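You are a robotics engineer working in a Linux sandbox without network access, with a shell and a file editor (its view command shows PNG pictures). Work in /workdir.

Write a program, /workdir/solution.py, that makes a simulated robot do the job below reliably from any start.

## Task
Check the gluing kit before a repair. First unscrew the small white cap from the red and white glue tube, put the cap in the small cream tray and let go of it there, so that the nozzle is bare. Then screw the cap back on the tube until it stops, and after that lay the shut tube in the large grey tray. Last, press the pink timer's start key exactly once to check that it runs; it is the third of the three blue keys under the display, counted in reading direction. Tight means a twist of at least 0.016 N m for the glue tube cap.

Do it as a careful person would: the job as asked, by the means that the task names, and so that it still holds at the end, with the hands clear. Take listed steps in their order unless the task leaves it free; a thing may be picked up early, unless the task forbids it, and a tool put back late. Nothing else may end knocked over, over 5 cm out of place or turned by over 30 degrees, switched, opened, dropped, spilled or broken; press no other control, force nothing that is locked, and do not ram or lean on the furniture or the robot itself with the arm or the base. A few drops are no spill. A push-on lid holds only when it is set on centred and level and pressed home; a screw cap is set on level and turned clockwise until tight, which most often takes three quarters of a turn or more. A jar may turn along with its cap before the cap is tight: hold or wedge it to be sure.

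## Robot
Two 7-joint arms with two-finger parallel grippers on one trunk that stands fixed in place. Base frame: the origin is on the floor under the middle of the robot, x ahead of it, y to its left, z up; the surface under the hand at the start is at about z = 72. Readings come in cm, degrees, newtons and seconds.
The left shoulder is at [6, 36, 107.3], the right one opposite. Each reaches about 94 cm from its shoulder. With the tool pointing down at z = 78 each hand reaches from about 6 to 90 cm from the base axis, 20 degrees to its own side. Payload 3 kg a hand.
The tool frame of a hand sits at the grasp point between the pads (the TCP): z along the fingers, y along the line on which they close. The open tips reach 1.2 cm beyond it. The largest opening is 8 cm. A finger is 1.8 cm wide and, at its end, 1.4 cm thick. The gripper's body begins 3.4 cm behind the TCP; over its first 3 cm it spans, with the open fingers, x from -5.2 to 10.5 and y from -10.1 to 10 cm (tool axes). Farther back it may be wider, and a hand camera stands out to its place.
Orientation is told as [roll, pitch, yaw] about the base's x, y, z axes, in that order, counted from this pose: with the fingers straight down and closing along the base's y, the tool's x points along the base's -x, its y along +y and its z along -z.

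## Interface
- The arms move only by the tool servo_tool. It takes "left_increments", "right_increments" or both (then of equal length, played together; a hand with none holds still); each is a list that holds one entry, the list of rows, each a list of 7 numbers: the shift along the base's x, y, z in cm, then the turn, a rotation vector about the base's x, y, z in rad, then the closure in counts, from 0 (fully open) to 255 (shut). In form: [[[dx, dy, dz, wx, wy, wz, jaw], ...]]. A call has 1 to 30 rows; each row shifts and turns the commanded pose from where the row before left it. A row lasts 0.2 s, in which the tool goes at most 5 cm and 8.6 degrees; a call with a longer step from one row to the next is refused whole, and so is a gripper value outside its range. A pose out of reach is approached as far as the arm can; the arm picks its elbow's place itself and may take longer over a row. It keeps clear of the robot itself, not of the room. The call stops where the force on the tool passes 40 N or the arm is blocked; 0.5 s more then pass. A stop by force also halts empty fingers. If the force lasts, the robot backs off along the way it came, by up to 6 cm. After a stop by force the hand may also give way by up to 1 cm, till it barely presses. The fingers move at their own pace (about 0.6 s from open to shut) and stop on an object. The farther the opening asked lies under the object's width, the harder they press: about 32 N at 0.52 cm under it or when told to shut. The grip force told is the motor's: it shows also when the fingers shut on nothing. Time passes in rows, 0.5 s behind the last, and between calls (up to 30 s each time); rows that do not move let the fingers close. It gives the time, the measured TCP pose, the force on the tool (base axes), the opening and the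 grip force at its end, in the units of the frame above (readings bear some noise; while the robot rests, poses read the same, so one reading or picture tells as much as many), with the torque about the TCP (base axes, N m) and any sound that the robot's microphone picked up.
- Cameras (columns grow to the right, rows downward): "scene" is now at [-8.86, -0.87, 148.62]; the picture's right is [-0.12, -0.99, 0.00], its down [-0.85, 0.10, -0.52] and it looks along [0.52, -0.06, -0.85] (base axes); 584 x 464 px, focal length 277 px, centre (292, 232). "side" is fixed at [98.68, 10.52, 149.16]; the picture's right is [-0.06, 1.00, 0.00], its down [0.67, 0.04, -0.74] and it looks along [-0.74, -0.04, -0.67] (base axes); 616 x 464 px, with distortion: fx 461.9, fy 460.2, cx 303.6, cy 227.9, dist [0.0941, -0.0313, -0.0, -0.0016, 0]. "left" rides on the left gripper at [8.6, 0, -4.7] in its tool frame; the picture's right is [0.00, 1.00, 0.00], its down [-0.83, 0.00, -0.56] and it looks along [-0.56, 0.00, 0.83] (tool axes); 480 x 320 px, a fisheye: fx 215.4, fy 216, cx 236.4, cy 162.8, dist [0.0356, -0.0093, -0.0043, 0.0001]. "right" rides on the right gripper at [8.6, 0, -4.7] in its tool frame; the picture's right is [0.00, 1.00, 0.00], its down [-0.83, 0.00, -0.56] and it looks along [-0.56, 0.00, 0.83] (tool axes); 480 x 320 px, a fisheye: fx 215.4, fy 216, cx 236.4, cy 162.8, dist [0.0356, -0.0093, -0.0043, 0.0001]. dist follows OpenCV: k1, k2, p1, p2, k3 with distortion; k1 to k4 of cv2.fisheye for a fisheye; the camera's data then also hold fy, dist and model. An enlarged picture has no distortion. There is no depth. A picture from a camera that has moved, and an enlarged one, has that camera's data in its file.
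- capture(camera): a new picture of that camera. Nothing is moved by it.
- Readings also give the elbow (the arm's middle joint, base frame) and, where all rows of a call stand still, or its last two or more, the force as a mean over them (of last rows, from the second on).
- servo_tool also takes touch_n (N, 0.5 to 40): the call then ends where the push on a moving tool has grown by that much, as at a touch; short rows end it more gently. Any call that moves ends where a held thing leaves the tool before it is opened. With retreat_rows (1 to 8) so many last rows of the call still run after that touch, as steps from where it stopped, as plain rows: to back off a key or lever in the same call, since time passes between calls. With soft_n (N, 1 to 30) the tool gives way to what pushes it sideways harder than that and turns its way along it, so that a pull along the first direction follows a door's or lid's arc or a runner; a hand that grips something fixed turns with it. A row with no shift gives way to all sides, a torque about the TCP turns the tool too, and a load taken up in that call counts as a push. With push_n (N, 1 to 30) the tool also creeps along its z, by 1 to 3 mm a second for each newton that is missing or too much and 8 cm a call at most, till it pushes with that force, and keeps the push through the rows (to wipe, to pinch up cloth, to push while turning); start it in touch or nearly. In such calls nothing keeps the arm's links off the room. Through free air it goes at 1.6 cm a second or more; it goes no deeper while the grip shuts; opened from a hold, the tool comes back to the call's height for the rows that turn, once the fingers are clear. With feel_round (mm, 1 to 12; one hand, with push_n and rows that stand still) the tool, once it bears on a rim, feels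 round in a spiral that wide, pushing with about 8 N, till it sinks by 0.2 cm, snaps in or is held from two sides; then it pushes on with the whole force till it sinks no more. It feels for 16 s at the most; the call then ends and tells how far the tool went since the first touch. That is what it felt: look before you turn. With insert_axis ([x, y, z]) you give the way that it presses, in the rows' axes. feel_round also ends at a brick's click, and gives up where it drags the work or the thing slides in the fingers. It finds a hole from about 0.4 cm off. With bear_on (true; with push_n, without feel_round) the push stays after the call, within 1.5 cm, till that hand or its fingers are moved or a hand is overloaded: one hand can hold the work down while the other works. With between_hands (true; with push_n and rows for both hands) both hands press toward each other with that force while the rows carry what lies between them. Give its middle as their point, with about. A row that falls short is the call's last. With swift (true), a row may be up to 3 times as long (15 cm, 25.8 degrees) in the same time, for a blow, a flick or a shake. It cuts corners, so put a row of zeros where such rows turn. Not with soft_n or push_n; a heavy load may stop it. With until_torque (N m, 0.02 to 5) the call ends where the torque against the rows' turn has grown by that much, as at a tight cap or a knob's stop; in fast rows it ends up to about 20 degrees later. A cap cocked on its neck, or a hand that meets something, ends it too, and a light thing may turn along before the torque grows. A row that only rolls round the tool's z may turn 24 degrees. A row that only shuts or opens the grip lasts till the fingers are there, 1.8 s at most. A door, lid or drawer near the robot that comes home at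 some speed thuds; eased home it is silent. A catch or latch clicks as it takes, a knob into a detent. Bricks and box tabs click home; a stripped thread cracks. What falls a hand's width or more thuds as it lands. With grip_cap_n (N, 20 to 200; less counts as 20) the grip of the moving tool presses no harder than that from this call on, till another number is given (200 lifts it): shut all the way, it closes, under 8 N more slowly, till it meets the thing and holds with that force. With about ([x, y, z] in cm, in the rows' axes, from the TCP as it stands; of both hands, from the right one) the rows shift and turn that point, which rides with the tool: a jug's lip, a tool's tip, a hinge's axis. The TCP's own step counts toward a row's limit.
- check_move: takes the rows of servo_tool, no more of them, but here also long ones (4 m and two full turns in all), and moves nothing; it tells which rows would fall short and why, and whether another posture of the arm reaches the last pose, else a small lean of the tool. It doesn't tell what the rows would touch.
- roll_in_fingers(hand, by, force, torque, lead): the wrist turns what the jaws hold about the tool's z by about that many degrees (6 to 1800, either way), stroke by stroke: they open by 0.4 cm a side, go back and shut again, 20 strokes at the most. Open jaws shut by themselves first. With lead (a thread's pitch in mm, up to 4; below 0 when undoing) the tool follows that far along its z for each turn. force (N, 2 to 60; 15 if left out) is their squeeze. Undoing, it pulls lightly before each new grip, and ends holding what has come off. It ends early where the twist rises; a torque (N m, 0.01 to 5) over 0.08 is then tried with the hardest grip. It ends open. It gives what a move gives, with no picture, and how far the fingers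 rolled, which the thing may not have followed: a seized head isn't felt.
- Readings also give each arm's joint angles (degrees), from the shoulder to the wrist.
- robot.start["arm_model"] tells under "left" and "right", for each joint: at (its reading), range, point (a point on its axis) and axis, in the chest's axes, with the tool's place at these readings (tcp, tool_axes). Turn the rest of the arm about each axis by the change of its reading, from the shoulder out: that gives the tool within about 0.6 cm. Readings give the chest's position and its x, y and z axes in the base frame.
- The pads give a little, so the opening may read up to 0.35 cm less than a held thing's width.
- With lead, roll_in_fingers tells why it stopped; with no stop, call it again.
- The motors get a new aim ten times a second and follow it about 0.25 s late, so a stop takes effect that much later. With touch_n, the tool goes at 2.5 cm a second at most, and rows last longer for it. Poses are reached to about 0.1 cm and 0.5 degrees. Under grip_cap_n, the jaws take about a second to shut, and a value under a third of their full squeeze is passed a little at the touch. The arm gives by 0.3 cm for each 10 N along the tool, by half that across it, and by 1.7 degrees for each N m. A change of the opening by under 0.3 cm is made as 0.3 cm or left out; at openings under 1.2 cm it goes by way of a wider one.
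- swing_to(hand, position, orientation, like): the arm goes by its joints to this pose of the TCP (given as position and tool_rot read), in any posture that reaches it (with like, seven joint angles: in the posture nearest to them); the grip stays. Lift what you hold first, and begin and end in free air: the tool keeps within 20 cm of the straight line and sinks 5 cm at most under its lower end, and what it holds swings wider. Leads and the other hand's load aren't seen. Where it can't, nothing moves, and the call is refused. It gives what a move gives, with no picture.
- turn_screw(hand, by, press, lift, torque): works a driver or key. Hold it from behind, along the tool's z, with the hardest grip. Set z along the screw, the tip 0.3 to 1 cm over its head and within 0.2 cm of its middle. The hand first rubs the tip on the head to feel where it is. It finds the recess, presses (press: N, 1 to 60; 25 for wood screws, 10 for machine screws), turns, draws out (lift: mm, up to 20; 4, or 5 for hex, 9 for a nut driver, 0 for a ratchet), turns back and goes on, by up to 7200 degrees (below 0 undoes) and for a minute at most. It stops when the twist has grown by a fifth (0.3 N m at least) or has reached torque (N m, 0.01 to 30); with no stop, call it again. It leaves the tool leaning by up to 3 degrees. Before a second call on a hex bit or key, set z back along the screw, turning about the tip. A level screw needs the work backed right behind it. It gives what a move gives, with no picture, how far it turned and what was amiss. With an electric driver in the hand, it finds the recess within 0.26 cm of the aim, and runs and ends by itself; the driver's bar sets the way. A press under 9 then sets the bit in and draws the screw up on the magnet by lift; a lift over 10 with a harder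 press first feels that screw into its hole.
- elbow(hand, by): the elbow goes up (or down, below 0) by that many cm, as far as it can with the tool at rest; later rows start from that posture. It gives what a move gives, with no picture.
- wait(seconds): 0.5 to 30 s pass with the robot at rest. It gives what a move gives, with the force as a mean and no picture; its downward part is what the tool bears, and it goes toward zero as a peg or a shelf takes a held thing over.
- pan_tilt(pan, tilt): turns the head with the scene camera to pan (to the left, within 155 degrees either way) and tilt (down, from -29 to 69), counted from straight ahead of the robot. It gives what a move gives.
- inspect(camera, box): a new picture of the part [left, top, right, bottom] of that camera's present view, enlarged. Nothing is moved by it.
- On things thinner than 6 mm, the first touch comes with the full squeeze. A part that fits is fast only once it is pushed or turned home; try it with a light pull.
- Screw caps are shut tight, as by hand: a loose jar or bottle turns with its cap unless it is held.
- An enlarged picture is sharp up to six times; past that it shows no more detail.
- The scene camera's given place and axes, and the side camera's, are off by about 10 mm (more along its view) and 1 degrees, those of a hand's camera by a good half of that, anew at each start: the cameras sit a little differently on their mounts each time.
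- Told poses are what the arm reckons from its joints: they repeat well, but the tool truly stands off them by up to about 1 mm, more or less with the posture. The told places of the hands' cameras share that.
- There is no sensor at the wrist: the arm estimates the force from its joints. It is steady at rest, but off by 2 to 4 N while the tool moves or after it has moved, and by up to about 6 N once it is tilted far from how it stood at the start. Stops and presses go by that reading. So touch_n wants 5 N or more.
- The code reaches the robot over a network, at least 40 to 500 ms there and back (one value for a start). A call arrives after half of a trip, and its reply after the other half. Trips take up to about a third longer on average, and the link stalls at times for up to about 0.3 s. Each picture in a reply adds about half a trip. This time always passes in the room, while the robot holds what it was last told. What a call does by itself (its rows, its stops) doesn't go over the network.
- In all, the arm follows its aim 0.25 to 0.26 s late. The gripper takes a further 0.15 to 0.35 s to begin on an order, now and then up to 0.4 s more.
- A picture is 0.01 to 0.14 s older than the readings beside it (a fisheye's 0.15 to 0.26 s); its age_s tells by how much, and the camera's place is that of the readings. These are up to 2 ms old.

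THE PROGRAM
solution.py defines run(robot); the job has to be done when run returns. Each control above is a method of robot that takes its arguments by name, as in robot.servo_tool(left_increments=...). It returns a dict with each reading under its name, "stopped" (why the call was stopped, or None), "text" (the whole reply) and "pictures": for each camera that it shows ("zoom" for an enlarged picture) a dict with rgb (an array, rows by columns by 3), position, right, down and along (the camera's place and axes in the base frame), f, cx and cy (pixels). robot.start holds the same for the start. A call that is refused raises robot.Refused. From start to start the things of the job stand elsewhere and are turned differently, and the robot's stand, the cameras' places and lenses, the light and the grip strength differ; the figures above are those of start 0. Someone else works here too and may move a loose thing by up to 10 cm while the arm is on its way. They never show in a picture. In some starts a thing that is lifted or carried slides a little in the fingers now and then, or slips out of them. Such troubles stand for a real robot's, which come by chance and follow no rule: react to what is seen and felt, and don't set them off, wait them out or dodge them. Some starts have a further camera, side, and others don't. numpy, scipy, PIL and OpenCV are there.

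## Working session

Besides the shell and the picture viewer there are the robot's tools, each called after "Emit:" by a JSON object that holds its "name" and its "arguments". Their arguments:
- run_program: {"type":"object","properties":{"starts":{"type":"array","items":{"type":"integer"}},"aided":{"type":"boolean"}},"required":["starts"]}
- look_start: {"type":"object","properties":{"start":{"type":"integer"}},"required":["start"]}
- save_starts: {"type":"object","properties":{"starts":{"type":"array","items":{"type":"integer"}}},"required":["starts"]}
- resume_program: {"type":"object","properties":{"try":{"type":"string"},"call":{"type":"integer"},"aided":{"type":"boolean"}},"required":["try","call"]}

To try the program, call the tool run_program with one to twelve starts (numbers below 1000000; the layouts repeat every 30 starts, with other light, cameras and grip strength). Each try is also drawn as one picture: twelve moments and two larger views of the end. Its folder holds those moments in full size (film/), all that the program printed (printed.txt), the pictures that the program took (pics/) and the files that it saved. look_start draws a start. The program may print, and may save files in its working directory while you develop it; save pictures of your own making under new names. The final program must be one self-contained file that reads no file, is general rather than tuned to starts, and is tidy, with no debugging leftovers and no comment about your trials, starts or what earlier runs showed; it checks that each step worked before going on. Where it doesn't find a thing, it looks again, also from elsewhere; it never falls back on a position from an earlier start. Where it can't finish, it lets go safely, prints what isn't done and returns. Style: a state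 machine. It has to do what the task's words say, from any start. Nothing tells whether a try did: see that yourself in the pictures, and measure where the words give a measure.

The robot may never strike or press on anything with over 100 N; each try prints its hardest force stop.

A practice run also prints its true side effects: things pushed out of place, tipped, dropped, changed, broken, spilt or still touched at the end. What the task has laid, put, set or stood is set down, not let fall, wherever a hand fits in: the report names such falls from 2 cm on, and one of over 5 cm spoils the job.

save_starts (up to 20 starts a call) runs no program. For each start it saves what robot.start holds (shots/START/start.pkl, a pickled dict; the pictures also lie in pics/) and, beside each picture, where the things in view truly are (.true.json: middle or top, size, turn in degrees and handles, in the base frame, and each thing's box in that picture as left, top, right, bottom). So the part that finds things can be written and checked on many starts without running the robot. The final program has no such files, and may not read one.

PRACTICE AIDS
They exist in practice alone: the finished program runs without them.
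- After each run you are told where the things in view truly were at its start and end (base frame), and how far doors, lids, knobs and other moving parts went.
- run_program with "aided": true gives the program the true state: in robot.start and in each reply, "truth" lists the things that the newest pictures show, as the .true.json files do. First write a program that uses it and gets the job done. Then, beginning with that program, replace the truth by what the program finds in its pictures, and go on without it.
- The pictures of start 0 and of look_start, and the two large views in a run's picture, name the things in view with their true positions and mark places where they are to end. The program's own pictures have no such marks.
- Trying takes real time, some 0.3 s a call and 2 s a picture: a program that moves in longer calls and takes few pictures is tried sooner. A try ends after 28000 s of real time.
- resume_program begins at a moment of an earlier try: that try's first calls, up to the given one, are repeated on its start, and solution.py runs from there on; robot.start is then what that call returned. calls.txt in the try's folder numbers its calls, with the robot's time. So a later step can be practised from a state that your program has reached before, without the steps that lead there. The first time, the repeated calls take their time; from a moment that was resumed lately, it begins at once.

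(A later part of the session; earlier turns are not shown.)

```bash
cd /workdir; cat src/a_geometry.py src/b_fit.py src/c_shapes.py
```

```text
"""Check the gluing kit: cap off and into the cream tray, cap back on, tube into the grey
tray, start key pressed.

Things are found by fitting their outlines to edges in the pictures.  The job is a state
machine (class Job): each state checks its own result, and the next state follows from
where the tube and the cap then are, so that a slip or a miss leads back to an earlier one.
"""
from collections import Counter
from dataclasses import dataclass
from enum import Enum, auto
from itertools import product

import cv2
import numpy as np
from scipy.spatial.transform import Rotation

# ------------------------------------------------------------------ geometry
# Lengths are in cm and angles in degrees.  A pose is a 4 x 4 matrix.

X, Y, Z = np.eye(3)


def pose(position=(0, 0, 0), axes=np.eye(3)):
    matrix = np.eye(4)
    matrix[:3, :3], matrix[:3, 3] = axes, position
    return matrix


def turn(axis, angle):
    return Rotation.from_rotvec(np.radians(angle) * np.asarray(axis, float)).as_matrix()


def nudge(step):
    """The pose for a shift (three numbers) and a rotation vector (up to three more)."""
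    step = np.r_[step, np.zeros(6 - len(step))]
    return pose(step[:3], turn(step[3:], 1))


def inverse(matrix):
    return np.linalg.inv(matrix)


def carry(matrix, points):
    return np.asarray(points, float) @ matrix[:3, :3].T + matrix[:3, 3]


def unit(vectors):
    return vectors / (np.linalg.norm(vectors, axis=-1, keepdims=True) + 1e-12)


def frame(z_axis, x_hint):
    """Axes with the given z, and x as near to the hint as it can be."""
    z_axis = unit(np.asarray(z_axis, float))
    x_axis = unit(x_hint - z_axis * (z_axis @ x_hint))
    return np.c_[x_axis, np.cross(z_axis, x_axis), z_axis]


def heading(yaw):
    return turn(Z, yaw) @ X


def yaw_of(vector):
    return float(np.degrees(np.arctan2(vector[1], vector[0])))


def angle_between(a, b):
    return float(np.degrees(np.arccos(np.clip(unit(a) @ unit(b), -1, 1))))


def wrap(angle, lowest=-180.0, period=360.0):
    return (angle - lowest) % period + lowest


def pointing_down(yaw, lean=0.0):
    """Tool axes with the fingers down; a lean lifts the side of the hand camera."""
    return turn(Z, yaw) @ turn(Y, lean) @ np.diag([-1.0, 1.0, -1.0])


def patch(xs, ys, zs):
    return np.array(np.meshgrid(xs, ys, zs), float).reshape(3, -1).T


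def ball(centre, radius):
    return centre + radius * np.r_[np.eye(3), -np.eye(3)]


# ------------------------------------------------------------------ pictures

ANY_EDGE, DARK, RED, BLUE = (0, 0, 0), (-1, 0, 0), (0, 1, 0), (0, -1, 0)


def tints(rgb):
    """Brightness, redness and blueness, as logarithms so that shade matters little."""
    red, green, blue = np.moveaxis(np.log(rgb.astype(np.float32) + 25), -1, 0)
    return np.dstack([(red + green + blue) / 3, red - green, blue - green])


def gradients(image, blur):
    smooth = cv2.GaussianBlur(image, (0, 0), blur)
    return [cv2.Sobel(smooth, cv2.CV_32F, dx, 1 - dx, scale=1 / 8) for dx in (1, 0)]


def told_eye(picture):
    axes = np.array([picture[name] for name in ("right", "down", "along")], float).T
    return pose(picture["position"], Rotation.from_matrix(axes).as_matrix())


def pixels(lens, points):
    """Where points given in a camera's own axes show in its picture."""
    x, y, z = np.asarray(points, float).T
    radius = np.hypot(x, y) + 1e-9
    if lens.get("model") == "fisheye":
        angle = np.arctan2(radius, z)
        scale = angle * np.polyval([*lens["dist"][::-1], 1], angle ** 2) / radius
    else:
        scale = 1 / np.maximum(z, 1e-3)
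    return np.c_[lens["cx"] + lens["f"] * x * scale,
                 lens["cy"] + lens.get("fy", lens["f"]) * y * scale]


class View:
    """A picture, the pose of the eye that took it, and that of the hand under the eye."""

    def __init__(self, picture, eye, tool=None):
        self.lens, self.eye, self.tool = picture, eye, tool
        self.rgb = np.asarray(picture["rgb"])
        self.gradients = gradients(tints(self.rgb), 1.5)
        grain = np.median(np.linalg.norm(self.gradients[0], axis=2))
        self.faint = max(0.012, 2.5 * float(grain))

    def pixels(self, points):
        return pixels(self.lens, carry(inverse(self.eye), points))

    def edges(self, spots, normals, colours, reach, keep=6):
        """Offsets and weights of the clearest edges along the normal of each spot."""
        steps = np.arange(-reach - 1, reach + 2)
        grid = (spots[:, None] + steps[:, None] * normals[:, None]).astype(np.float32)
        gx, gy = (cv2.remap(g, grid, None, cv2.INTER_LINEAR) for g in self.gradients)
        nx, ny = normals.T[:, :, None, None]
        coloured = colours.any(axis=1)[:, None]

        def size(gradient):
            signed = -(gradient * colours[:, None]).sum(axis=2)
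            return np.where(coloured, signed, np.linalg.norm(gradient, axis=2))

        across, along = size(gx * nx + gy * ny), abs(size(gy * nx - gx * ny))
        before, here, after = across[:, :-2], across[:, 1:-1], across[:, 2:]
        strength = np.maximum(here - 1.5 * along[:, 1:-1], 0) * (here > before) * (here >= after)
        bend = np.minimum(before + after - 2 * here, -1e-9)
        offsets = steps[1:-1] + (before - after) / (2 * bend)
        best = np.argsort(-strength, axis=1)[:, :keep]
        strength = np.take_along_axis(strength, best, 1)
        faint = np.where(coloured, 2.0, 1.0) * self.faint
        return (np.take_along_axis(offsets, best, 1).clip(-reach - 1, reach + 1),
                strength ** 2 / (strength ** 2 + faint ** 2))


# -------------------------------------------------------------------- shapes
# A shape is a function of the eye's place in the shape's own frame.  It gives rows of
# twelve numbers: a point on an edge, the edge's tangent, the way out, the colour inside.

def edge_rows(points, tangents, outward, colour):
    return np.hstack(np.broadcast_arrays(points, tangents, np.array(outward, float),
                                         np.array(colour, float)))


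def line(start, end, count, outward=Z, colour=ANY_EDGE):
    start, end = np.array(start, float), np.array(end, float)
    share = (np.arange(count)[:, None] + 1) / (count + 1)
    return edge_rows(start + share * (end - start), unit(end - start), outward, colour)


def flanks(eye, low, high, count, colour=ANY_EDGE):
    """Both outlines of the band between two sections (height, x radius, y radius)."""
    low, high = np.array(low, float), np.array(high, float)
    height, a, b = (low + (np.arange(count)[:, None] + 0.5) / count * (high - low)).T
    _, slope_a, slope_b = (high - low) / (high[0] - low[0])
    towards, distance = np.arctan2(eye[1] / b, eye[0] / a), np.hypot(eye[0] / a, eye[1] / b)
    rows = []
    for side in (-1, 1):
        angle = towards + side * np.pi / 2
        for _ in range(3):
            widening = slope_a / a * np.cos(angle) ** 2 + slope_b / b * np.sin(angle) ** 2
            cosine = (1 + widening * (eye[2] - height)) / distance
            angle = towards + side * np.arccos(cosine.clip(-1, 1))
        c, s = np.cos(angle), np.sin(angle)
        rows.append(edge_rows(np.c_[a * c, b * s, height],
                              np.c_[slope_a * c, slope_b * s, np.ones(count)],
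                              np.c_[b * c, a * s, 0 * c], colour)[abs(cosine) < 0.95])
    return np.vstack(rows)


def arc(eye, height, radius, count, span=(-180, 180), outward=None, colour=ANY_EDGE):
    """Part of a circle round the z axis; the span is counted from the side of the eye."""
    share = (np.arange(count) + 0.5) / count
    angle = np.arctan2(eye[1], eye[0]) + np.radians(span[0] + share * (span[1] - span[0]))
    radial = np.c_[np.cos(angle), np.sin(angle), np.zeros(count)]
    return edge_rows(radius * radial + height * Z, np.cross(Z, radial),
                     radial if outward is None else outward, colour)


# ------------------------------------------------------------------- fitting

def edge_evidence(scene, values, spread, reach):
    """For all outline points: how they move with the values, and the edges near them."""
    nearby = [scene(values + 0.01 * step) for step in np.diag(spread)]
    slopes, offsets, weights, parts = [], [], [], []
    for index, (view, shape, placed) in enumerate(scene(values)):
        rows = shape(inverse(placed)[:3, 3])
        points, tangents, outward, colours = np.split(rows, 4, axis=1)

        def spots_of(points, placed=placed):
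            return pixels(view.lens, carry(placed, points))

        spots = spots_of(points)
        normals = unit(spots_of(points + 0.01 * tangents) - spots) @ [[0, 1], [-1, 0]]
        way_out = spots_of(points + 0.01 * outward) - spots
        normals *= np.where((normals * way_out).sum(axis=1) < 0, -1, 1)[:, None]
        seen = ((spots > 2) & (spots < np.subtract(view.rgb.shape[1::-1], 3))).all(axis=1)
        if not seen.any():
            continue
        slope = np.array([((spots_of(points, other[index][2]) - spots) * normals).sum(axis=1)
                          for other in nearby]).T[seen] / 0.01
        far = reach or int(np.clip(3 * np.linalg.norm(slope, axis=1).max(), 5, 110))
        offset, weight = view.edges(spots[seen], normals[seen], colours[seen], far)
        slopes.append(slope)
        offsets.append(offset)
        weights.append(weight)
        parts.append(np.full(len(slope), index))
    if not slopes:
        return None
    return np.vstack(slopes), np.vstack(offsets), np.vstack(weights), np.concatenate(parts)


def fit(scene, spread, search=True):
    """Find the values, zero within their spread, that lay outlines on edges in the pictures.

    scene(values) lists (view, shape, pose of the shape in the eye's frame).
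    The result is the values and, for each entry of the list, the share of its outline found.
    """
    spread = np.array(spread, float)
    random = np.random.default_rng(0)
    best = np.zeros(len(spread))
    shares = np.zeros(len(scene(best)))
    rounds = [(None, 2500, (6, 4, 3, 2)), (14, 0, (3, 2, 1.5))] if search else [(14, 0, (5, 3, 2))]
    for reach, guesses, widths in rounds + [(5, 0, (1.5, 1.2, 1.0))]:
        evidence = edge_evidence(scene, best * spread, spread, reach)
        if evidence is None:
            return best * spread, shares
        slopes, offsets, weights, parts = (a.astype(np.float32) for a in evidence)

        def matches(trials, width):
            misses = offsets - ((trials - best) @ slopes.T).astype(np.float32)[..., None]
            return weights * np.exp(-0.5 * (misses / np.float32(width)) ** 2), misses

        def ranked(trials, width):
            merit = np.concatenate([matches(some, width)[0].max(axis=2).sum(axis=1)
                                    for some in np.array_split(trials, len(trials) // 200 + 1)])
            return trials[np.argsort(0.004 * len(slopes) * (trials ** 2).sum(axis=1) - merit)]

        trials = np.vstack([best, 1.2 * random.normal(size=(guesses, len(spread)))])
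        trials = ranked(trials, widths[0])[:40]
        for width in np.repeat(widths, 3):
            match, misses = matches(trials, width)
            trust = match.max(axis=2) / (2 * width) ** 2
            miss = (match * misses).sum(axis=2) / (match.sum(axis=2) + 1e-9)
            stiffness = (slopes.T * trust[:, None]) @ slopes + np.eye(len(spread))
            pull = (trust * miss) @ slopes - trials
            trials = trials + np.linalg.solve(stiffness, pull[..., None])[..., 0]
        winner = ranked(trials, widths[-1])[0]
        found = matches(winner[None], 1.5)[0][0].max(axis=1)
        shares = np.array([found[parts == i].sum() / max(1, (parts == i).sum())
                           for i in range(len(shares))])
        best = winner
    return best * spread, shares


MOUNT = pose((8.6, 0, -4.7), frame((-0.5625, 0, 0.8268), Y))    # a hand's camera in its tool frame
MOUNT_SPREAD = (0.3, 0.3, 0.7, 0.35, 0.35, 0.35)


def fingers_shape(gap):
    """The black pads and grey shanks of a hand, in its tool frame."""
    finger = np.vstack([
        line((0.89, 0.05, 1.0), (0.89, 0.95, 1.0), 6, Z, DARK),
        line((0.89, 0.95, 1.0), (0.89, 0.95, -0.5), 8, Y, DARK),
        line((0.89, 1.44, 1.0), (0.89, 1.45, -0.5), 6),
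        line((0.89, 0.05, -0.5), (0.89, 0.95, -0.5), 4),
        line((-0.89, 0.05, -0.5), (-0.89, 0.81, -0.5), 5, -Z, DARK),
        line((0.89, 0.95, -0.5), (-0.89, 0.81, -0.5), 6, Y, DARK),
        line((-0.89, 0.05, -0.5), (-0.89, 0.05, 1.0), 6, -Y, DARK),
        line((0.89, 1.55, -0.5), (0.89, 2.6, -2.05), 8),
        line((-0.89, 0.77, -0.5), (-0.89, 1.6, -2.05), 8)])
    finger[:, 1] += gap / 2
    both = np.vstack([finger, finger * [1, -1, 1, 1, -1, 1, 1, -1, 1, 1, 1, 1]])
    return lambda eye: both


# The tube's frame lies on the top of its neck, with z along the nozzle and y along the
# crimp.  The cap's frame lies in its mouth, with z toward its tip.
TUBE_LENGTH = 12.2      # from the top of the neck to the end of the crimp
CAP_LENGTH = 3.125
CAP_HOME = -0.62        # the height of the mouth of a tight cap


def sight_radius(rows, eye, height):
    """How far from the z axis the lines of sight to some edge points pass a height."""
    points = rows[:, :3]
    share = (height - points[:, 2:]) / (eye[2] - points[:, 2:])
    return np.linalg.norm((points + share * (eye - points))[:, :2], axis=1)


def cap_shape(eye):
    skirt = flanks(eye, (0, 0.67, 0.67), (1.0, 0.67, 0.67), 6)
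    tip = (12, (-180, 180)) if eye[2] > CAP_LENGTH else (6, (-85, 85))
    snout = np.vstack([flanks(eye, (1.7, 0.43, 0.43), (CAP_LENGTH, 0.34, 0.34), 8),
                       arc(eye, CAP_LENGTH, 0.34, *tip)])
    if eye[2] > -1:
        return np.vstack([skirt, snout, arc(eye, 0, 0.67, 10, (-85, 85))])
    bore = arc(eye, 1.65, 0.28, 14, colour=DARK)
    return np.vstack([skirt, snout[sight_radius(snout, eye, 1.0) > 0.7], mouth_shape(eye),
                      bore[sight_radius(bore, eye, 0) < 0.47]])


def mouth_shape(eye):
    return np.vstack([arc(eye, 0, 0.67, 18), arc(eye, 0, 0.505, 18, colour=DARK)])


def past_shoulder(shape, height):
    """What shows of a shape over the tube, whose shoulder is at a height in the shape's frame."""
    def visible(eye):
        rows = shape(eye)
        return rows if eye[2] > height else rows[sight_radius(rows, eye, height) > 1.25]
    return visible


def tight_cap_shape(eye):
    rows = cap_shape(eye - CAP_HOME * Z)
    rows[:, 2] += CAP_HOME
    return rows


def nozzle_shape(eye):
    return np.vstack([arc(eye, -0.62, 0.46, 8, (-80, 80)), arc(eye, 0, 0.46, 8, (100, 260)),
                      flanks(eye, (-0.62, 0.46, 0.46), (0, 0.46, 0.46), 3),
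                      flanks(eye, (0.4, 0.17, 0.17), (1.8, 0.075, 0.075), 8)])


def tube_shape(eye, gripped=False):
    """The body and shoulder of the tube, which is narrower in a grip."""
    narrow, shoulder = (0.865, (1.13, 1.095)) if gripped else (1.0, (1.2, 1.2))
    crimp, tail = (-11.95, 0.07, 1.98 * narrow), (-8, 0.46, 1.7 * narrow)
    label, top = np.array((-4.6, 0.79, 1.45 * narrow)), np.array((-1.2, *shoulder))
    oval = np.array([*shoulder, 1] * 2 + [1] * 6)
    far_side = (80, 280) if eye[2] > 3 else (-70, 70)
    return np.vstack([flanks(eye, crimp, tail, 8, RED), flanks(eye, tail, label, 7),
                      flanks(eye, label, (label + top) / 2, 4),
                      flanks(eye, (label + top) / 2, top, 6, RED),
                      line((0, -crimp[2], crimp[0]), (0, crimp[2], crimp[0]), 8, -Z, RED),
                      arc(eye, -1.2, 1, 16, (-75, 75), Z, RED) * oval,
                      arc(eye, -1.03, 1, 16, far_side) * oval])


def gripped_tube_shape(eye):
    return tube_shape(eye, gripped=True)


def rectangle(length, width, height, count, colour=ANY_EDGE):
    corners = np.array([(1, 1), (-1, 1), (-1, -1), (1, -1), (1, 1)]) * (length / 2, width / 2)
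    corners = np.c_[corners, np.full(5, height)]
    return np.vstack([line(a, b, count, unit((a + b) * (1, 1, 0)), colour)
                      for a, b in zip(corners, corners[1:])])


def tray_shape(length, width, height, colour=ANY_EDGE):
    """The rim of a tray and, for each wall, the foot that can be seen."""
    rim, inner_rim, foot, inner_foot = (
        rectangle(length - less, width - less, z, 9, tint) for less, z, tint in
        ((0, height, colour), (1, height, ANY_EDGE), (0, 0, colour), (1, 0.3, ANY_EDGE)))

    def shape(eye):
        facing = ((eye - foot[:, :3]) * foot[:, 6:9]).sum(axis=1) > 0
        return np.vstack([rim[~facing], inner_foot[~facing], inner_rim, foot[facing]])
    return shape


# The timer's frame lies on its middle key, with x up its face and z out of it.
TIMER_SLOPE = 26.0
START_KEY = np.array([0, -2.0, 0])
DISPLAY = np.array([3.12, 0, -0.22])


def timer_shape(eye):
    parts = [(arc(eye, -0.05, 0.61, 10, colour=BLUE), (0, y, 0)) for y in (-2, 0, 2)]
    parts += [(rectangle(2.5, 5.0, 0, 6, BLUE), DISPLAY),
              (np.vstack([line((0, y, -0.6), (4, y, -0.6), 8, np.sign(y) * Y, RED)
                          for y in (-3.85, 3.85)]), (0, 0, 0))]
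    return np.vstack([rows + np.r_[place, np.zeros(9)] for rows, place in parts])
```

```bash
cd /workdir; cat src/d_search.py src/e_rig.py
```

```text
# ----------------------------------------------------------------- searching

TABLE = 72.0
IN_CAP = patch([-0.15, 0.15], [-0.15, 0.15], np.linspace(0.4, 2.8, 7))
ROUND_CAP = patch([-1.6, 1.6], [-1.6, 1.6], [0, 1, 2, 3])


@dataclass(frozen=True)
class Thing:
    """How a thing looks when it rests on the table."""
    name: str
    shape: object
    rest: np.ndarray        # the pose of its shape, from the spot of the table under its middle
    level: float            # the height over the table of most of its outline
    radius: float
    cell: float             # the fineness of the search
    period: float           # the turn after which it looks the same
    spread: tuple           # how far the fit may stray from what the search gave
    looks_right: object     # a test of its colours
    propped: tuple = None   # how far the fit may stray if the thing leans on something

    def at(self, x, y, yaw):
        return pose((x, y, TABLE), turn(Z, yaw)) @ self.rest

    def spot(self, placed):
        """The point of the table under the middle of the thing, and its yaw."""
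        on_table = placed @ inverse(self.rest)
        return np.r_[on_table[:2, 3], TABLE], yaw_of(on_table[:3, 0])


def tints_at(view, placed, points):
    """The tints at some points of a thing; not a number if most are out of view."""
    spots = np.rint(view.pixels(carry(placed, points))).astype(int)
    spots = spots[((spots >= 0) & (spots < view.rgb.shape[1::-1])).all(axis=1)]
    if len(spots) < len(points) / 4:
        return np.full((1, 3), np.nan)
    return tints(view.rgb[None, spots[:, 1], spots[:, 0]])[0]


def colour_at(view, placed, points):
    return np.median(tints_at(view, placed, points), axis=0)


def tray_colour(view, placed, length, width, height):
    """How a tray differs from the table round it: in brightness, in blueness, in gaudiness."""
    inside = patch(np.linspace(-0.4, 0.4, 9) * length, np.linspace(-0.4, 0.4, 7) * width, [height])
    outside = rectangle(length + 3 + height, width + 3 + height, 0, 12)[:, :3]
    round_it = tints_at(view, placed, outside)
    table = np.median(round_it[np.argsort(round_it[:, 0])[len(round_it) // 2:]], axis=0)
    difference = tints_at(view, placed, inside) - table
    bright, _, blue = np.median(difference, axis=0)
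    return bright, blue, np.percentile(np.hypot(difference[:, 1], difference[:, 2]), 65)


def is_cream(view, placed):
    bright, blue, gaudy = tray_colour(view, placed, 11, 8, 1.8)
    return bright > -0.3 and blue > -0.05 and gaudy < 0.15


def is_grey(view, placed):
    bright, blue, gaudy = tray_colour(view, placed, 26, 18, 5)
    return bright < 0.2 and blue > 0.02 and gaudy < 0.35


def is_red_and_white(view, placed):
    tail, label = (colour_at(view, placed, patch([0], [-0.4, 0, 0.4], np.linspace(low, high, 5)))
                   for low, high in ((-11.3, -9), (-6.3, -4.8)))
    return tail[1] > 0.3 and label[1] < 0.5 * tail[1]


def is_pink_and_blue(view, placed):
    keys = colour_at(view, placed, patch([-0.2, 0.2], [-2, 0, 2], [0]))
    face = colour_at(view, placed, patch([-0.8, 0, 0.8], [-3.1, -1, 1, 3.1], [-0.2]))
    return face[1] > 0.1 and keys[1] < face[1] - 0.1 and keys[2] > face[2] - 0.1


def is_white(view, placed):
    bright, red, blue = colour_at(view, placed, IN_CAP) - colour_at(view, placed, ROUND_CAP)
    return bright > -0.45 and abs(red) < 0.15 and -0.08 < blue < 0.3


FLAT = (0.5, 0.5, 0.2, 1.5, 1.5, 3)
TUBE = Thing("glue tube", tube_shape, pose((5.2, 0, 1.27), frame(turn(Y, -5) @ X, Z)),
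             0.7, 7.0, 0.22, 360, (0.2, 0.4, 0.5, 3, 1.5, 4), is_red_and_white,
             propped=(1.5, 0.7, 1.2, 4, 9, 12))
CREAM_TRAY = Thing("cream tray", tray_shape(11, 8, 1.8), pose(),
                   1.8, 6.8, 0.25, 180, FLAT, is_cream)
GREY_TRAY = Thing("grey tray", tray_shape(26, 18, 5, DARK), pose(),
                  5.0, 15.8, 0.4, 180, FLAT, is_grey)
TIMER = Thing("timer", timer_shape, pose((-2.6, 0, 2.35), turn(Y, -TIMER_SLOPE)),
              2.8, 4.5, 0.25, 360, (0.4, 0.4, 0.3, 1, 1, 4), is_pink_and_blue)
STANDING_CAP = Thing("standing cap", cap_shape, pose((0, 0, 0.3)),
                     1.8, 1.8, 0.08, 1, (0.15, 0.15, 0.25, 3, 3), is_white)
LYING_CAP = Thing("lying cap", cap_shape, pose((-1.55, 0, 0.8), frame(turn(Y, 4) @ X, Z)),
                  0.7, 1.8, 0.1, 360, (0.2, 0.15, 0.15, 6, 4), is_white)


def edge_fields(view, xs, ys, level):
    """Edge directions in a top view (of any edge, of brightness, of redness), and its blueness."""
    grid = view.pixels(patch(xs, ys, [level])).reshape(len(ys), len(xs), 2).astype(np.float32)
    top = tints(cv2.remap(view.rgb, grid, None, cv2.INTER_LINEAR, borderMode=cv2.BORDER_REPLICATE))
    gx, gy = gradients(top, 1.0)
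    slope = (gx + 1j * gy) * ((grid > 0) & (grid < view.rgb.shape[1::-1])).all(axis=2)[..., None]
    doubled = (slope ** 2).sum(axis=2)
    faint = max(0.025, 2 * float(np.median(abs(doubled))) ** 0.5)
    fields = [doubled / (abs(doubled) + faint ** 2)]
    fields += [slope[..., i] / np.hypot(abs(slope[..., i]), 2 * faint) for i in (0, 1)]
    return [[cv2.GaussianBlur(part.astype(np.float32), (0, 0), 1.0) for part in (f.real, f.imag)]
            for f in fields], top[..., 2]


def search_tile(view, thing, centre, half_size):
    """Scores and poses of the best matches of a thing's outline in a small part of the table."""
    cell = thing.cell
    margin, half = int(1.5 * thing.radius / cell) + 2, int(half_size / cell)
    xs, ys = (middle + cell * np.arange(-half - margin, half + margin + 1) for middle in centre[:2])
    level, eye, size = TABLE + thing.level, view.eye[:3, 3], 2 * half + 1
    fields, blueness = edge_fields(view, xs, ys, level)
    steps = max(1, round(np.radians(thing.period) * thing.radius / cell / 4))
    best, best_yaw = np.full((size, size), -1.0, np.float32), np.zeros((size, size))
    for yaw in np.arange(steps) * thing.period / steps:
        placed = thing.at(centre[0], centre[1], yaw)
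        rows = thing.shape(carry(inverse(placed), eye))

        def cast(points):
            rays = carry(placed, points) - eye
            flat = eye + rays * (level - eye[2]) / rays[:, 2:] - centre
            return (flat[:, 0] + 1j * flat[:, 1]) / cell

        def windows(spots):
            """For each spot, the part of a field that it covers as the thing is moved about."""
            corners = np.rint(np.c_[spots.imag, spots.real]).clip(-margin, margin).astype(int)
            return [np.s_[row:row + size, column:column + size] for row, column in corners + margin]

        spots = cast(rows[:, :3])
        normals = 1j * (cast(rows[:, :3] + 0.01 * rows[:, 3:6]) - spots)
        way_out = cast(rows[:, :3] + 0.01 * rows[:, 6:9]) - spots
        normals *= np.sign((normals.conj() * way_out).real + 1e-12) / (abs(normals) + 1e-12)
        sign = rows[:, 9] + rows[:, 10]
        wanted = np.where(sign == 0, normals ** 2, -2 * sign * normals)
        kinds = (abs(rows[:, 9]) + 2 * abs(rows[:, 10])).astype(int)
        score = np.zeros_like(best)
        for window, kind, direction in zip(windows(spots), kinds, wanted.tolist()):
            for field, weight in zip(fields[kind], (direction.real, direction.imag)):
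                score += weight / len(rows) * field[window]
        if thing.shape is cap_shape:        # its cool white tells it from shadows and cream rims
            inside, outside = (np.mean([blueness[window] for window in windows(cast(points))], 0)
                               for points in (IN_CAP, ROUND_CAP))
            score += 4 * (inside - outside).clip(-0.03, 0.07)
        best_yaw[score > best] = yaw
        best = np.maximum(best, score)

    found = []
    for _ in range(6):
        row, column = np.unravel_index(best.argmax(), best.shape)
        found.append((float(best[row, column]),
                      thing.at(xs[column + margin], ys[row + margin], best_yaw[row, column])))
        cv2.circle(best, (int(column), int(row)), int(0.5 * thing.radius / cell), -1, -1)
    return found


def search(view, thing, centre, half_size):
    """Scores and poses of what looks like the thing round a point, the best first."""
    largest = 0.17 * (view.eye[2, 3] - TABLE) * (2 if thing.level < 1 else 1)
    half_size = np.broadcast_to(half_size, 2)
    counts = np.ceil(half_size / largest).astype(int)
    xs, ys = (middle + half * ((2 * np.arange(count) + 1) / count - 1)
              for middle, half, count in zip(centre, half_size, counts))
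    found = [match for tile in patch(xs, ys, [TABLE])
             for match in search_tile(view, thing, tile, max(half_size / counts))]
    found.sort(key=lambda match: -match[0])
    return [match for match in found[:24] if thing.looks_right(view, match[1])]


def refine(views, shape, placed, spread, search=True):
    """Fit a shape to some views; the pose, and the share of its outline that was found."""
    seen_from = [inverse(view.eye) @ placed for view in views]
    step, shares = fit(lambda step: [(view, shape, start @ nudge(step))
                                     for view, start in zip(views, seen_from)], spread, search)
    return placed @ nudge(step), float(shares.mean())


def settle(view, thing, placed):
    """Fit a thing to a view; one that fits badly may be propped up on something."""
    level = leaning = refine([view], thing.shape, placed, thing.spread)
    if thing.propped and level[1] < 0.68:
        for _ in range(3):
            leaning = refine([view], thing.shape, leaning[0], thing.propped)
    return leaning if leaning[1] > level[1] + 0.1 else level


# ----------------------------------------------------------------- the robot

HANDS = LEFT, RIGHT = "left", "right"
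SHOULDER = {LEFT: np.array([6.0, 36.0]), RIGHT: np.array([6.0, -36.0])}
MIRROR = {LEFT: -1, RIGHT: 1}
TIP = 1.2               # the finger tips reach so far beyond the tool's origin
SHOULDER_HEIGHT = 107.3
WRIST = 20.7, 8.8       # the wrist lies so far behind the tool's origin, and so far off its axis
ARM_SPAN = 70.8         # from the shoulder to the wrist, with the elbow still a little bent
REACH, LEANING_REACH = 78, 85       # from the shoulder, with the fingers down or leaning outward
GRIP_FORCE = 20


class Setback(Exception):
    """A step did not work; it may be tried again."""


class Stopped(Setback):
    """The robot ended a move early."""


class Slipped(Setback):
    """What a hand held has left its fingers."""

    def __init__(self, hand):
        super().__init__(f"the {hand} hand lost what it held")
        self.hand = hand


def yaw_and_lean(tool):
    return yaw_of(tool[:3, 1]) - 90, float(np.degrees(np.arctan2(tool[2, 0], -tool[2, 2])))


def easiest_yaw(hand, position):
    """The yaw of a hand at a position with its wrist in the middle of its range."""
    return yaw_of(position[:2] - SHOULDER[hand]) + 45 * MIRROR[hand]


def easy_yaw(hand, position, yaw, period=360):
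    """Of the yaws that count as the same, the nearest to the easiest."""
    return wrap(yaw, easiest_yaw(hand, position) - period / 2, period)


def within_reach(hand, position):
    """The nearest place that a hand can get to with its fingers down."""
    out = position[:2] - SHOULDER[hand]
    return np.r_[SHOULDER[hand] + out * min(1, REACH / np.linalg.norm(out)), position[2]]


def stretched(hand, tool):
    """A pose of the tool, with the fingers leaning outward if the arm needs that to reach it."""
    out = tool[:3, 3] - np.r_[SHOULDER[hand], SHOULDER_HEIGHT]
    for lean in np.arange(0, 28, 0.5):
        axes = turn(unit(np.cross(out, Z)), lean) @ tool[:3, :3]
        across, along = np.linalg.norm(out @ axes[:, :2]), out @ axes[:, 2]
        if np.hypot(along - WRIST[0], across - WRIST[1]) < ARM_SPAN:
            return pose(tool[:3, 3], axes)
    return tool


class Rig:
    """The robot, with its latest readings, its commanded poses and its cameras' true mounts."""

    def __init__(self, robot):
        self.robot = robot
        self.reading = dict(robot.start)
        self.lenses = dict(robot.start["pictures"])
        self.mount = dict.fromkeys(HANDS, MOUNT)
        self.clicks = 0                             # how many the microphone has picked up
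        self.least_gap = dict.fromkeys(HANDS)       # set while a hand holds something
        self.opening = {hand: self.gap(hand) for hand in HANDS}
        self.aim = {hand: told_eye(self.lenses[hand]) @ inverse(MOUNT) for hand in HANDS}
        self.bias = {hand: self.reading[hand + "_position"] - self.aim[hand][:3, 3]
                     for hand in HANDS}

    def call(self, control, **arguments):
        try:
            reply = getattr(self.robot, control)(**arguments)
        except self.robot.Refused as refusal:
            self.aim = {hand: self.tool(hand) for hand in HANDS}
            raise Setback(f"{control} was refused: {refusal}") from refusal
        self.clicks += str(reply.get("heard")).count("click")
        if LEFT + "_position" in reply:
            self.reading = reply
        return reply

    def tool(self, hand):
        turned = Rotation.from_euler("xyz", self.reading[hand + "_tool_rot"], degrees=True)
        return pose(self.reading[hand + "_position"] - self.bias[hand],
                    turned.as_matrix() @ pointing_down(0))

    def lag(self, hand):
        return self.tool(hand)[:3, 3] - self.aim[hand][:3, 3]

    def gap(self, hand):
        return self.reading[hand + "_finger_gap"]

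    def force(self, hand):
        return np.array(self.reading.get(hand + "_mean force", self.reading[hand + "_force"]))

    def wrist(self, hand):
        return self.reading[hand + "_joint angles"][6]

    def rows(self, hand, way, step, swing):
        """Increments that lead through poses; the robot takes shifts in whole 0.01 cm."""
        rows = []
        for wanted in way:
            start, goal = self.aim[hand], stretched(hand, wanted)
            twist = Rotation.from_matrix(goal[:3, :3] @ start[:3, :3].T).as_rotvec()
            count = int(np.ceil(max(np.linalg.norm(goal[:3, 3] - start[:3, 3]) / step,
                                    np.degrees(np.linalg.norm(twist)) / swing, 1)))
            places = np.linspace(start[:3, 3], goal[:3, 3], count + 1).round(2)
            rows += [np.r_[shift, twist / count] for shift in np.diff(places, axis=0)]
            self.aim[hand] = goal
        return rows

    def move(self, ways, step=4.5, swing=8.3, still=0, **options):
        """Lead hands through lists of poses; tells whether a touch ended the move."""
        rows = {hand: self.rows(hand, way, step, swing) for hand, way in ways.items()}
        count = max(max(map(len, rows.values())) + still, 1)
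        for hand in rows:
            jaw = float(np.clip(255 * (1 - self.opening[hand] / 8), 0, 255))
            rows[hand] = [[*map(float, row), jaw]
                          for row in rows[hand] + [np.zeros(6)] * (count - len(rows[hand]))]
        for first in range(0, count, 30):
            lists = {hand + "_increments": [some[first:first + 30]] for hand, some in rows.items()}
            stopped = self.call("servo_tool", **lists, **options)["stopped"]
            if stopped:
                self.call("wait", seconds=0.5)
                self.aim.update({hand: self.tool(hand) for hand in rows})
            self.check_holds()
            if stopped and "touch_n" in options and "as much as was asked" in stopped:
                return True
            if stopped:
                raise Stopped(f"the move was stopped: {stopped}")
        for hand in rows:
            twist = Rotation.from_matrix(self.aim[hand][:3, :3].T @ self.tool(hand)[:3, :3])
            if np.linalg.norm(self.lag(hand)) > 1.5 or twist.magnitude() > 0.1:
                self.aim[hand] = self.tool(hand)
                raise Setback(f"the {hand} arm fell short of its aim")
        return False

    def check_holds(self):
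        for hand, least in self.least_gap.items():
            if least and self.gap(hand) < least:
                self.least_gap[hand] = None
                raise Slipped(hand)

    def open(self, hand, opening):
        """Bring the fingers to an opening; a stop halts them, so they get a second order."""
        self.least_gap[hand], self.opening[hand] = None, opening
        try:
            self.move({hand: []}, grip_cap_n=GRIP_FORCE)
        except Stopped:
            self.move({hand: []}, grip_cap_n=GRIP_FORCE)

    def grasp(self, hand, least, most):
        """Shut the fingers gently; tells whether they hold something of the expected width."""
        wide = self.opening[hand]
        try:
            self.open(hand, 0)
        except Setback:
            self.open(hand, wide)
            raise
        if self.gap(hand) > most:
            self.call("wait", seconds=1)
        if least < self.gap(hand) < most:
            self.least_gap[hand] = 0.6 * least
        return self.least_gap[hand] is not None

    def route(self, hand, *stops):
        """Poses through stops (position, yaw, lean) that turn the way the wrist can go."""
        here, (yaw, lean) = self.aim[hand][:3, 3], yaw_and_lean(self.aim[hand])
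        by_wrist = yaw_of(here[:2] - SHOULDER[hand]) - MIRROR[hand] * self.wrist(hand)
        last, way = np.r_[here, wrap(yaw, by_wrist - 180), lean], []
        for position, yaw, lean in stops:
            stop = np.r_[position, yaw, lean]
            count = int(max(abs(stop - last)[3:]) // 60) + 1
            way += [pose(point[:3], pointing_down(*point[3:]))
                    for point in np.linspace(last, stop, count + 1)[1:]]
            last = stop
        return way

    def go(self, hand, position, yaw, lean=0.0, **options):
        return self.move({hand: self.route(hand, (position, yaw, lean))}, **options)

    def shift(self, hand, by, **options):
        return self.move({hand: [pose(by) @ self.aim[hand]]}, **options)

    def rise(self, hand, height):
        if self.aim[hand][2, 3] < height - 0.1:
            self.shift(hand, (height - self.aim[hand][2, 3]) * Z, step=3)

    def spin(self, hand, angle, lead=0.0, swing=23, still=0):
        """Roll a downward hand anticlockwise, seen from above; it rises by the lead each turn."""
        angles = np.linspace(0, angle, int(abs(angle) // 100) + 2)[1:]
        way = [self.aim[hand] @ nudge((0, 0, -lead * a / 360, 0, 0, -a)) for a in angles]
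        self.move({hand: way}, swing=swing, still=still)

    def roll(self, hand, angle, torque, lead):
        """Screw on what is between the fingers; tells how far, and whether the twist ended it."""
        self.least_gap[hand] = None
        reply = self.call("roll_in_fingers", hand=hand, by=angle, torque=torque, lead=10 * lead)
        self.aim[hand], self.opening[hand] = self.tool(hand), self.gap(hand)
        self.check_holds()
        return reply["fingers rolled"], "twist" in (reply["stopped"] or "")

    def lower_until_borne(self, hand, depth):
        """Go down in short steps till the hand feels a rest; tells whether it did."""
        unloaded = self.force(hand)[2]
        for _ in range(int(np.ceil(depth / 0.15))):
            self.shift(hand, -0.15 * Z, still=2)
            if self.force(hand)[2] > unloaded + 2.5:
                return True
            unloaded = min(unloaded, self.force(hand)[2])
        return False

    def look(self, camera, points=None):
        """A view of a camera, enlarged to show the given points."""
        if points is None:
            picture = self.lenses[camera] = self.call("capture", camera=camera)["pictures"][camera]
        else:
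            lens = self.lenses[camera]
            eye = self.tool(camera) @ self.mount[camera] if camera in HANDS else told_eye(lens)
            spots = pixels(lens, carry(inverse(eye), points))
            size = np.array(np.shape(lens["rgb"])[1::-1])
            half = np.clip(np.ptp(spots, axis=0).max() / 2 + 6, 28, size.min() / 2 - 1)
            middle = np.clip((spots.min(axis=0) + spots.max(axis=0)) / 2, half, size - half)
            box = [int(value) for value in (*(middle - half), *(middle + half))]
            picture = self.call("inspect", camera=camera, box=box)["pictures"]["zoom"]
        if camera not in HANDS:
            return View(picture, told_eye(picture))
        tool = told_eye(picture) @ inverse(MOUNT)
        return View(picture, tool @ self.mount[camera], tool)

    def calibrate(self):
        """Find how each hand's camera truly sits, from where it shows the empty fingers."""
        shots = {hand: [] for hand in HANDS}
        for opening in (2.4, 6.5):
            self.opening.update(dict.fromkeys(HANDS, opening))
            self.move({hand: [] for hand in HANDS})
            self.call("wait", seconds=0.5)
            for hand in HANDS:
                reach = opening / 2 + 2.4
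                corners = carry(self.tool(hand), patch([-1, 1], [-reach, reach], [-1.5, 1.8]))
                shots[hand].append((self.look(hand, corners), fingers_shape(self.gap(hand))))
        for hand in HANDS:
            step, shares = fit(lambda step: [(view, shape, inverse(MOUNT @ nudge(step)))
                                             for view, shape in shots[hand]], MOUNT_SPREAD)
            if shares.mean() < 0.45:
                raise Setback(f"the {hand} camera does not show its fingers clearly")
            self.mount[hand] = MOUNT @ nudge(step)
```

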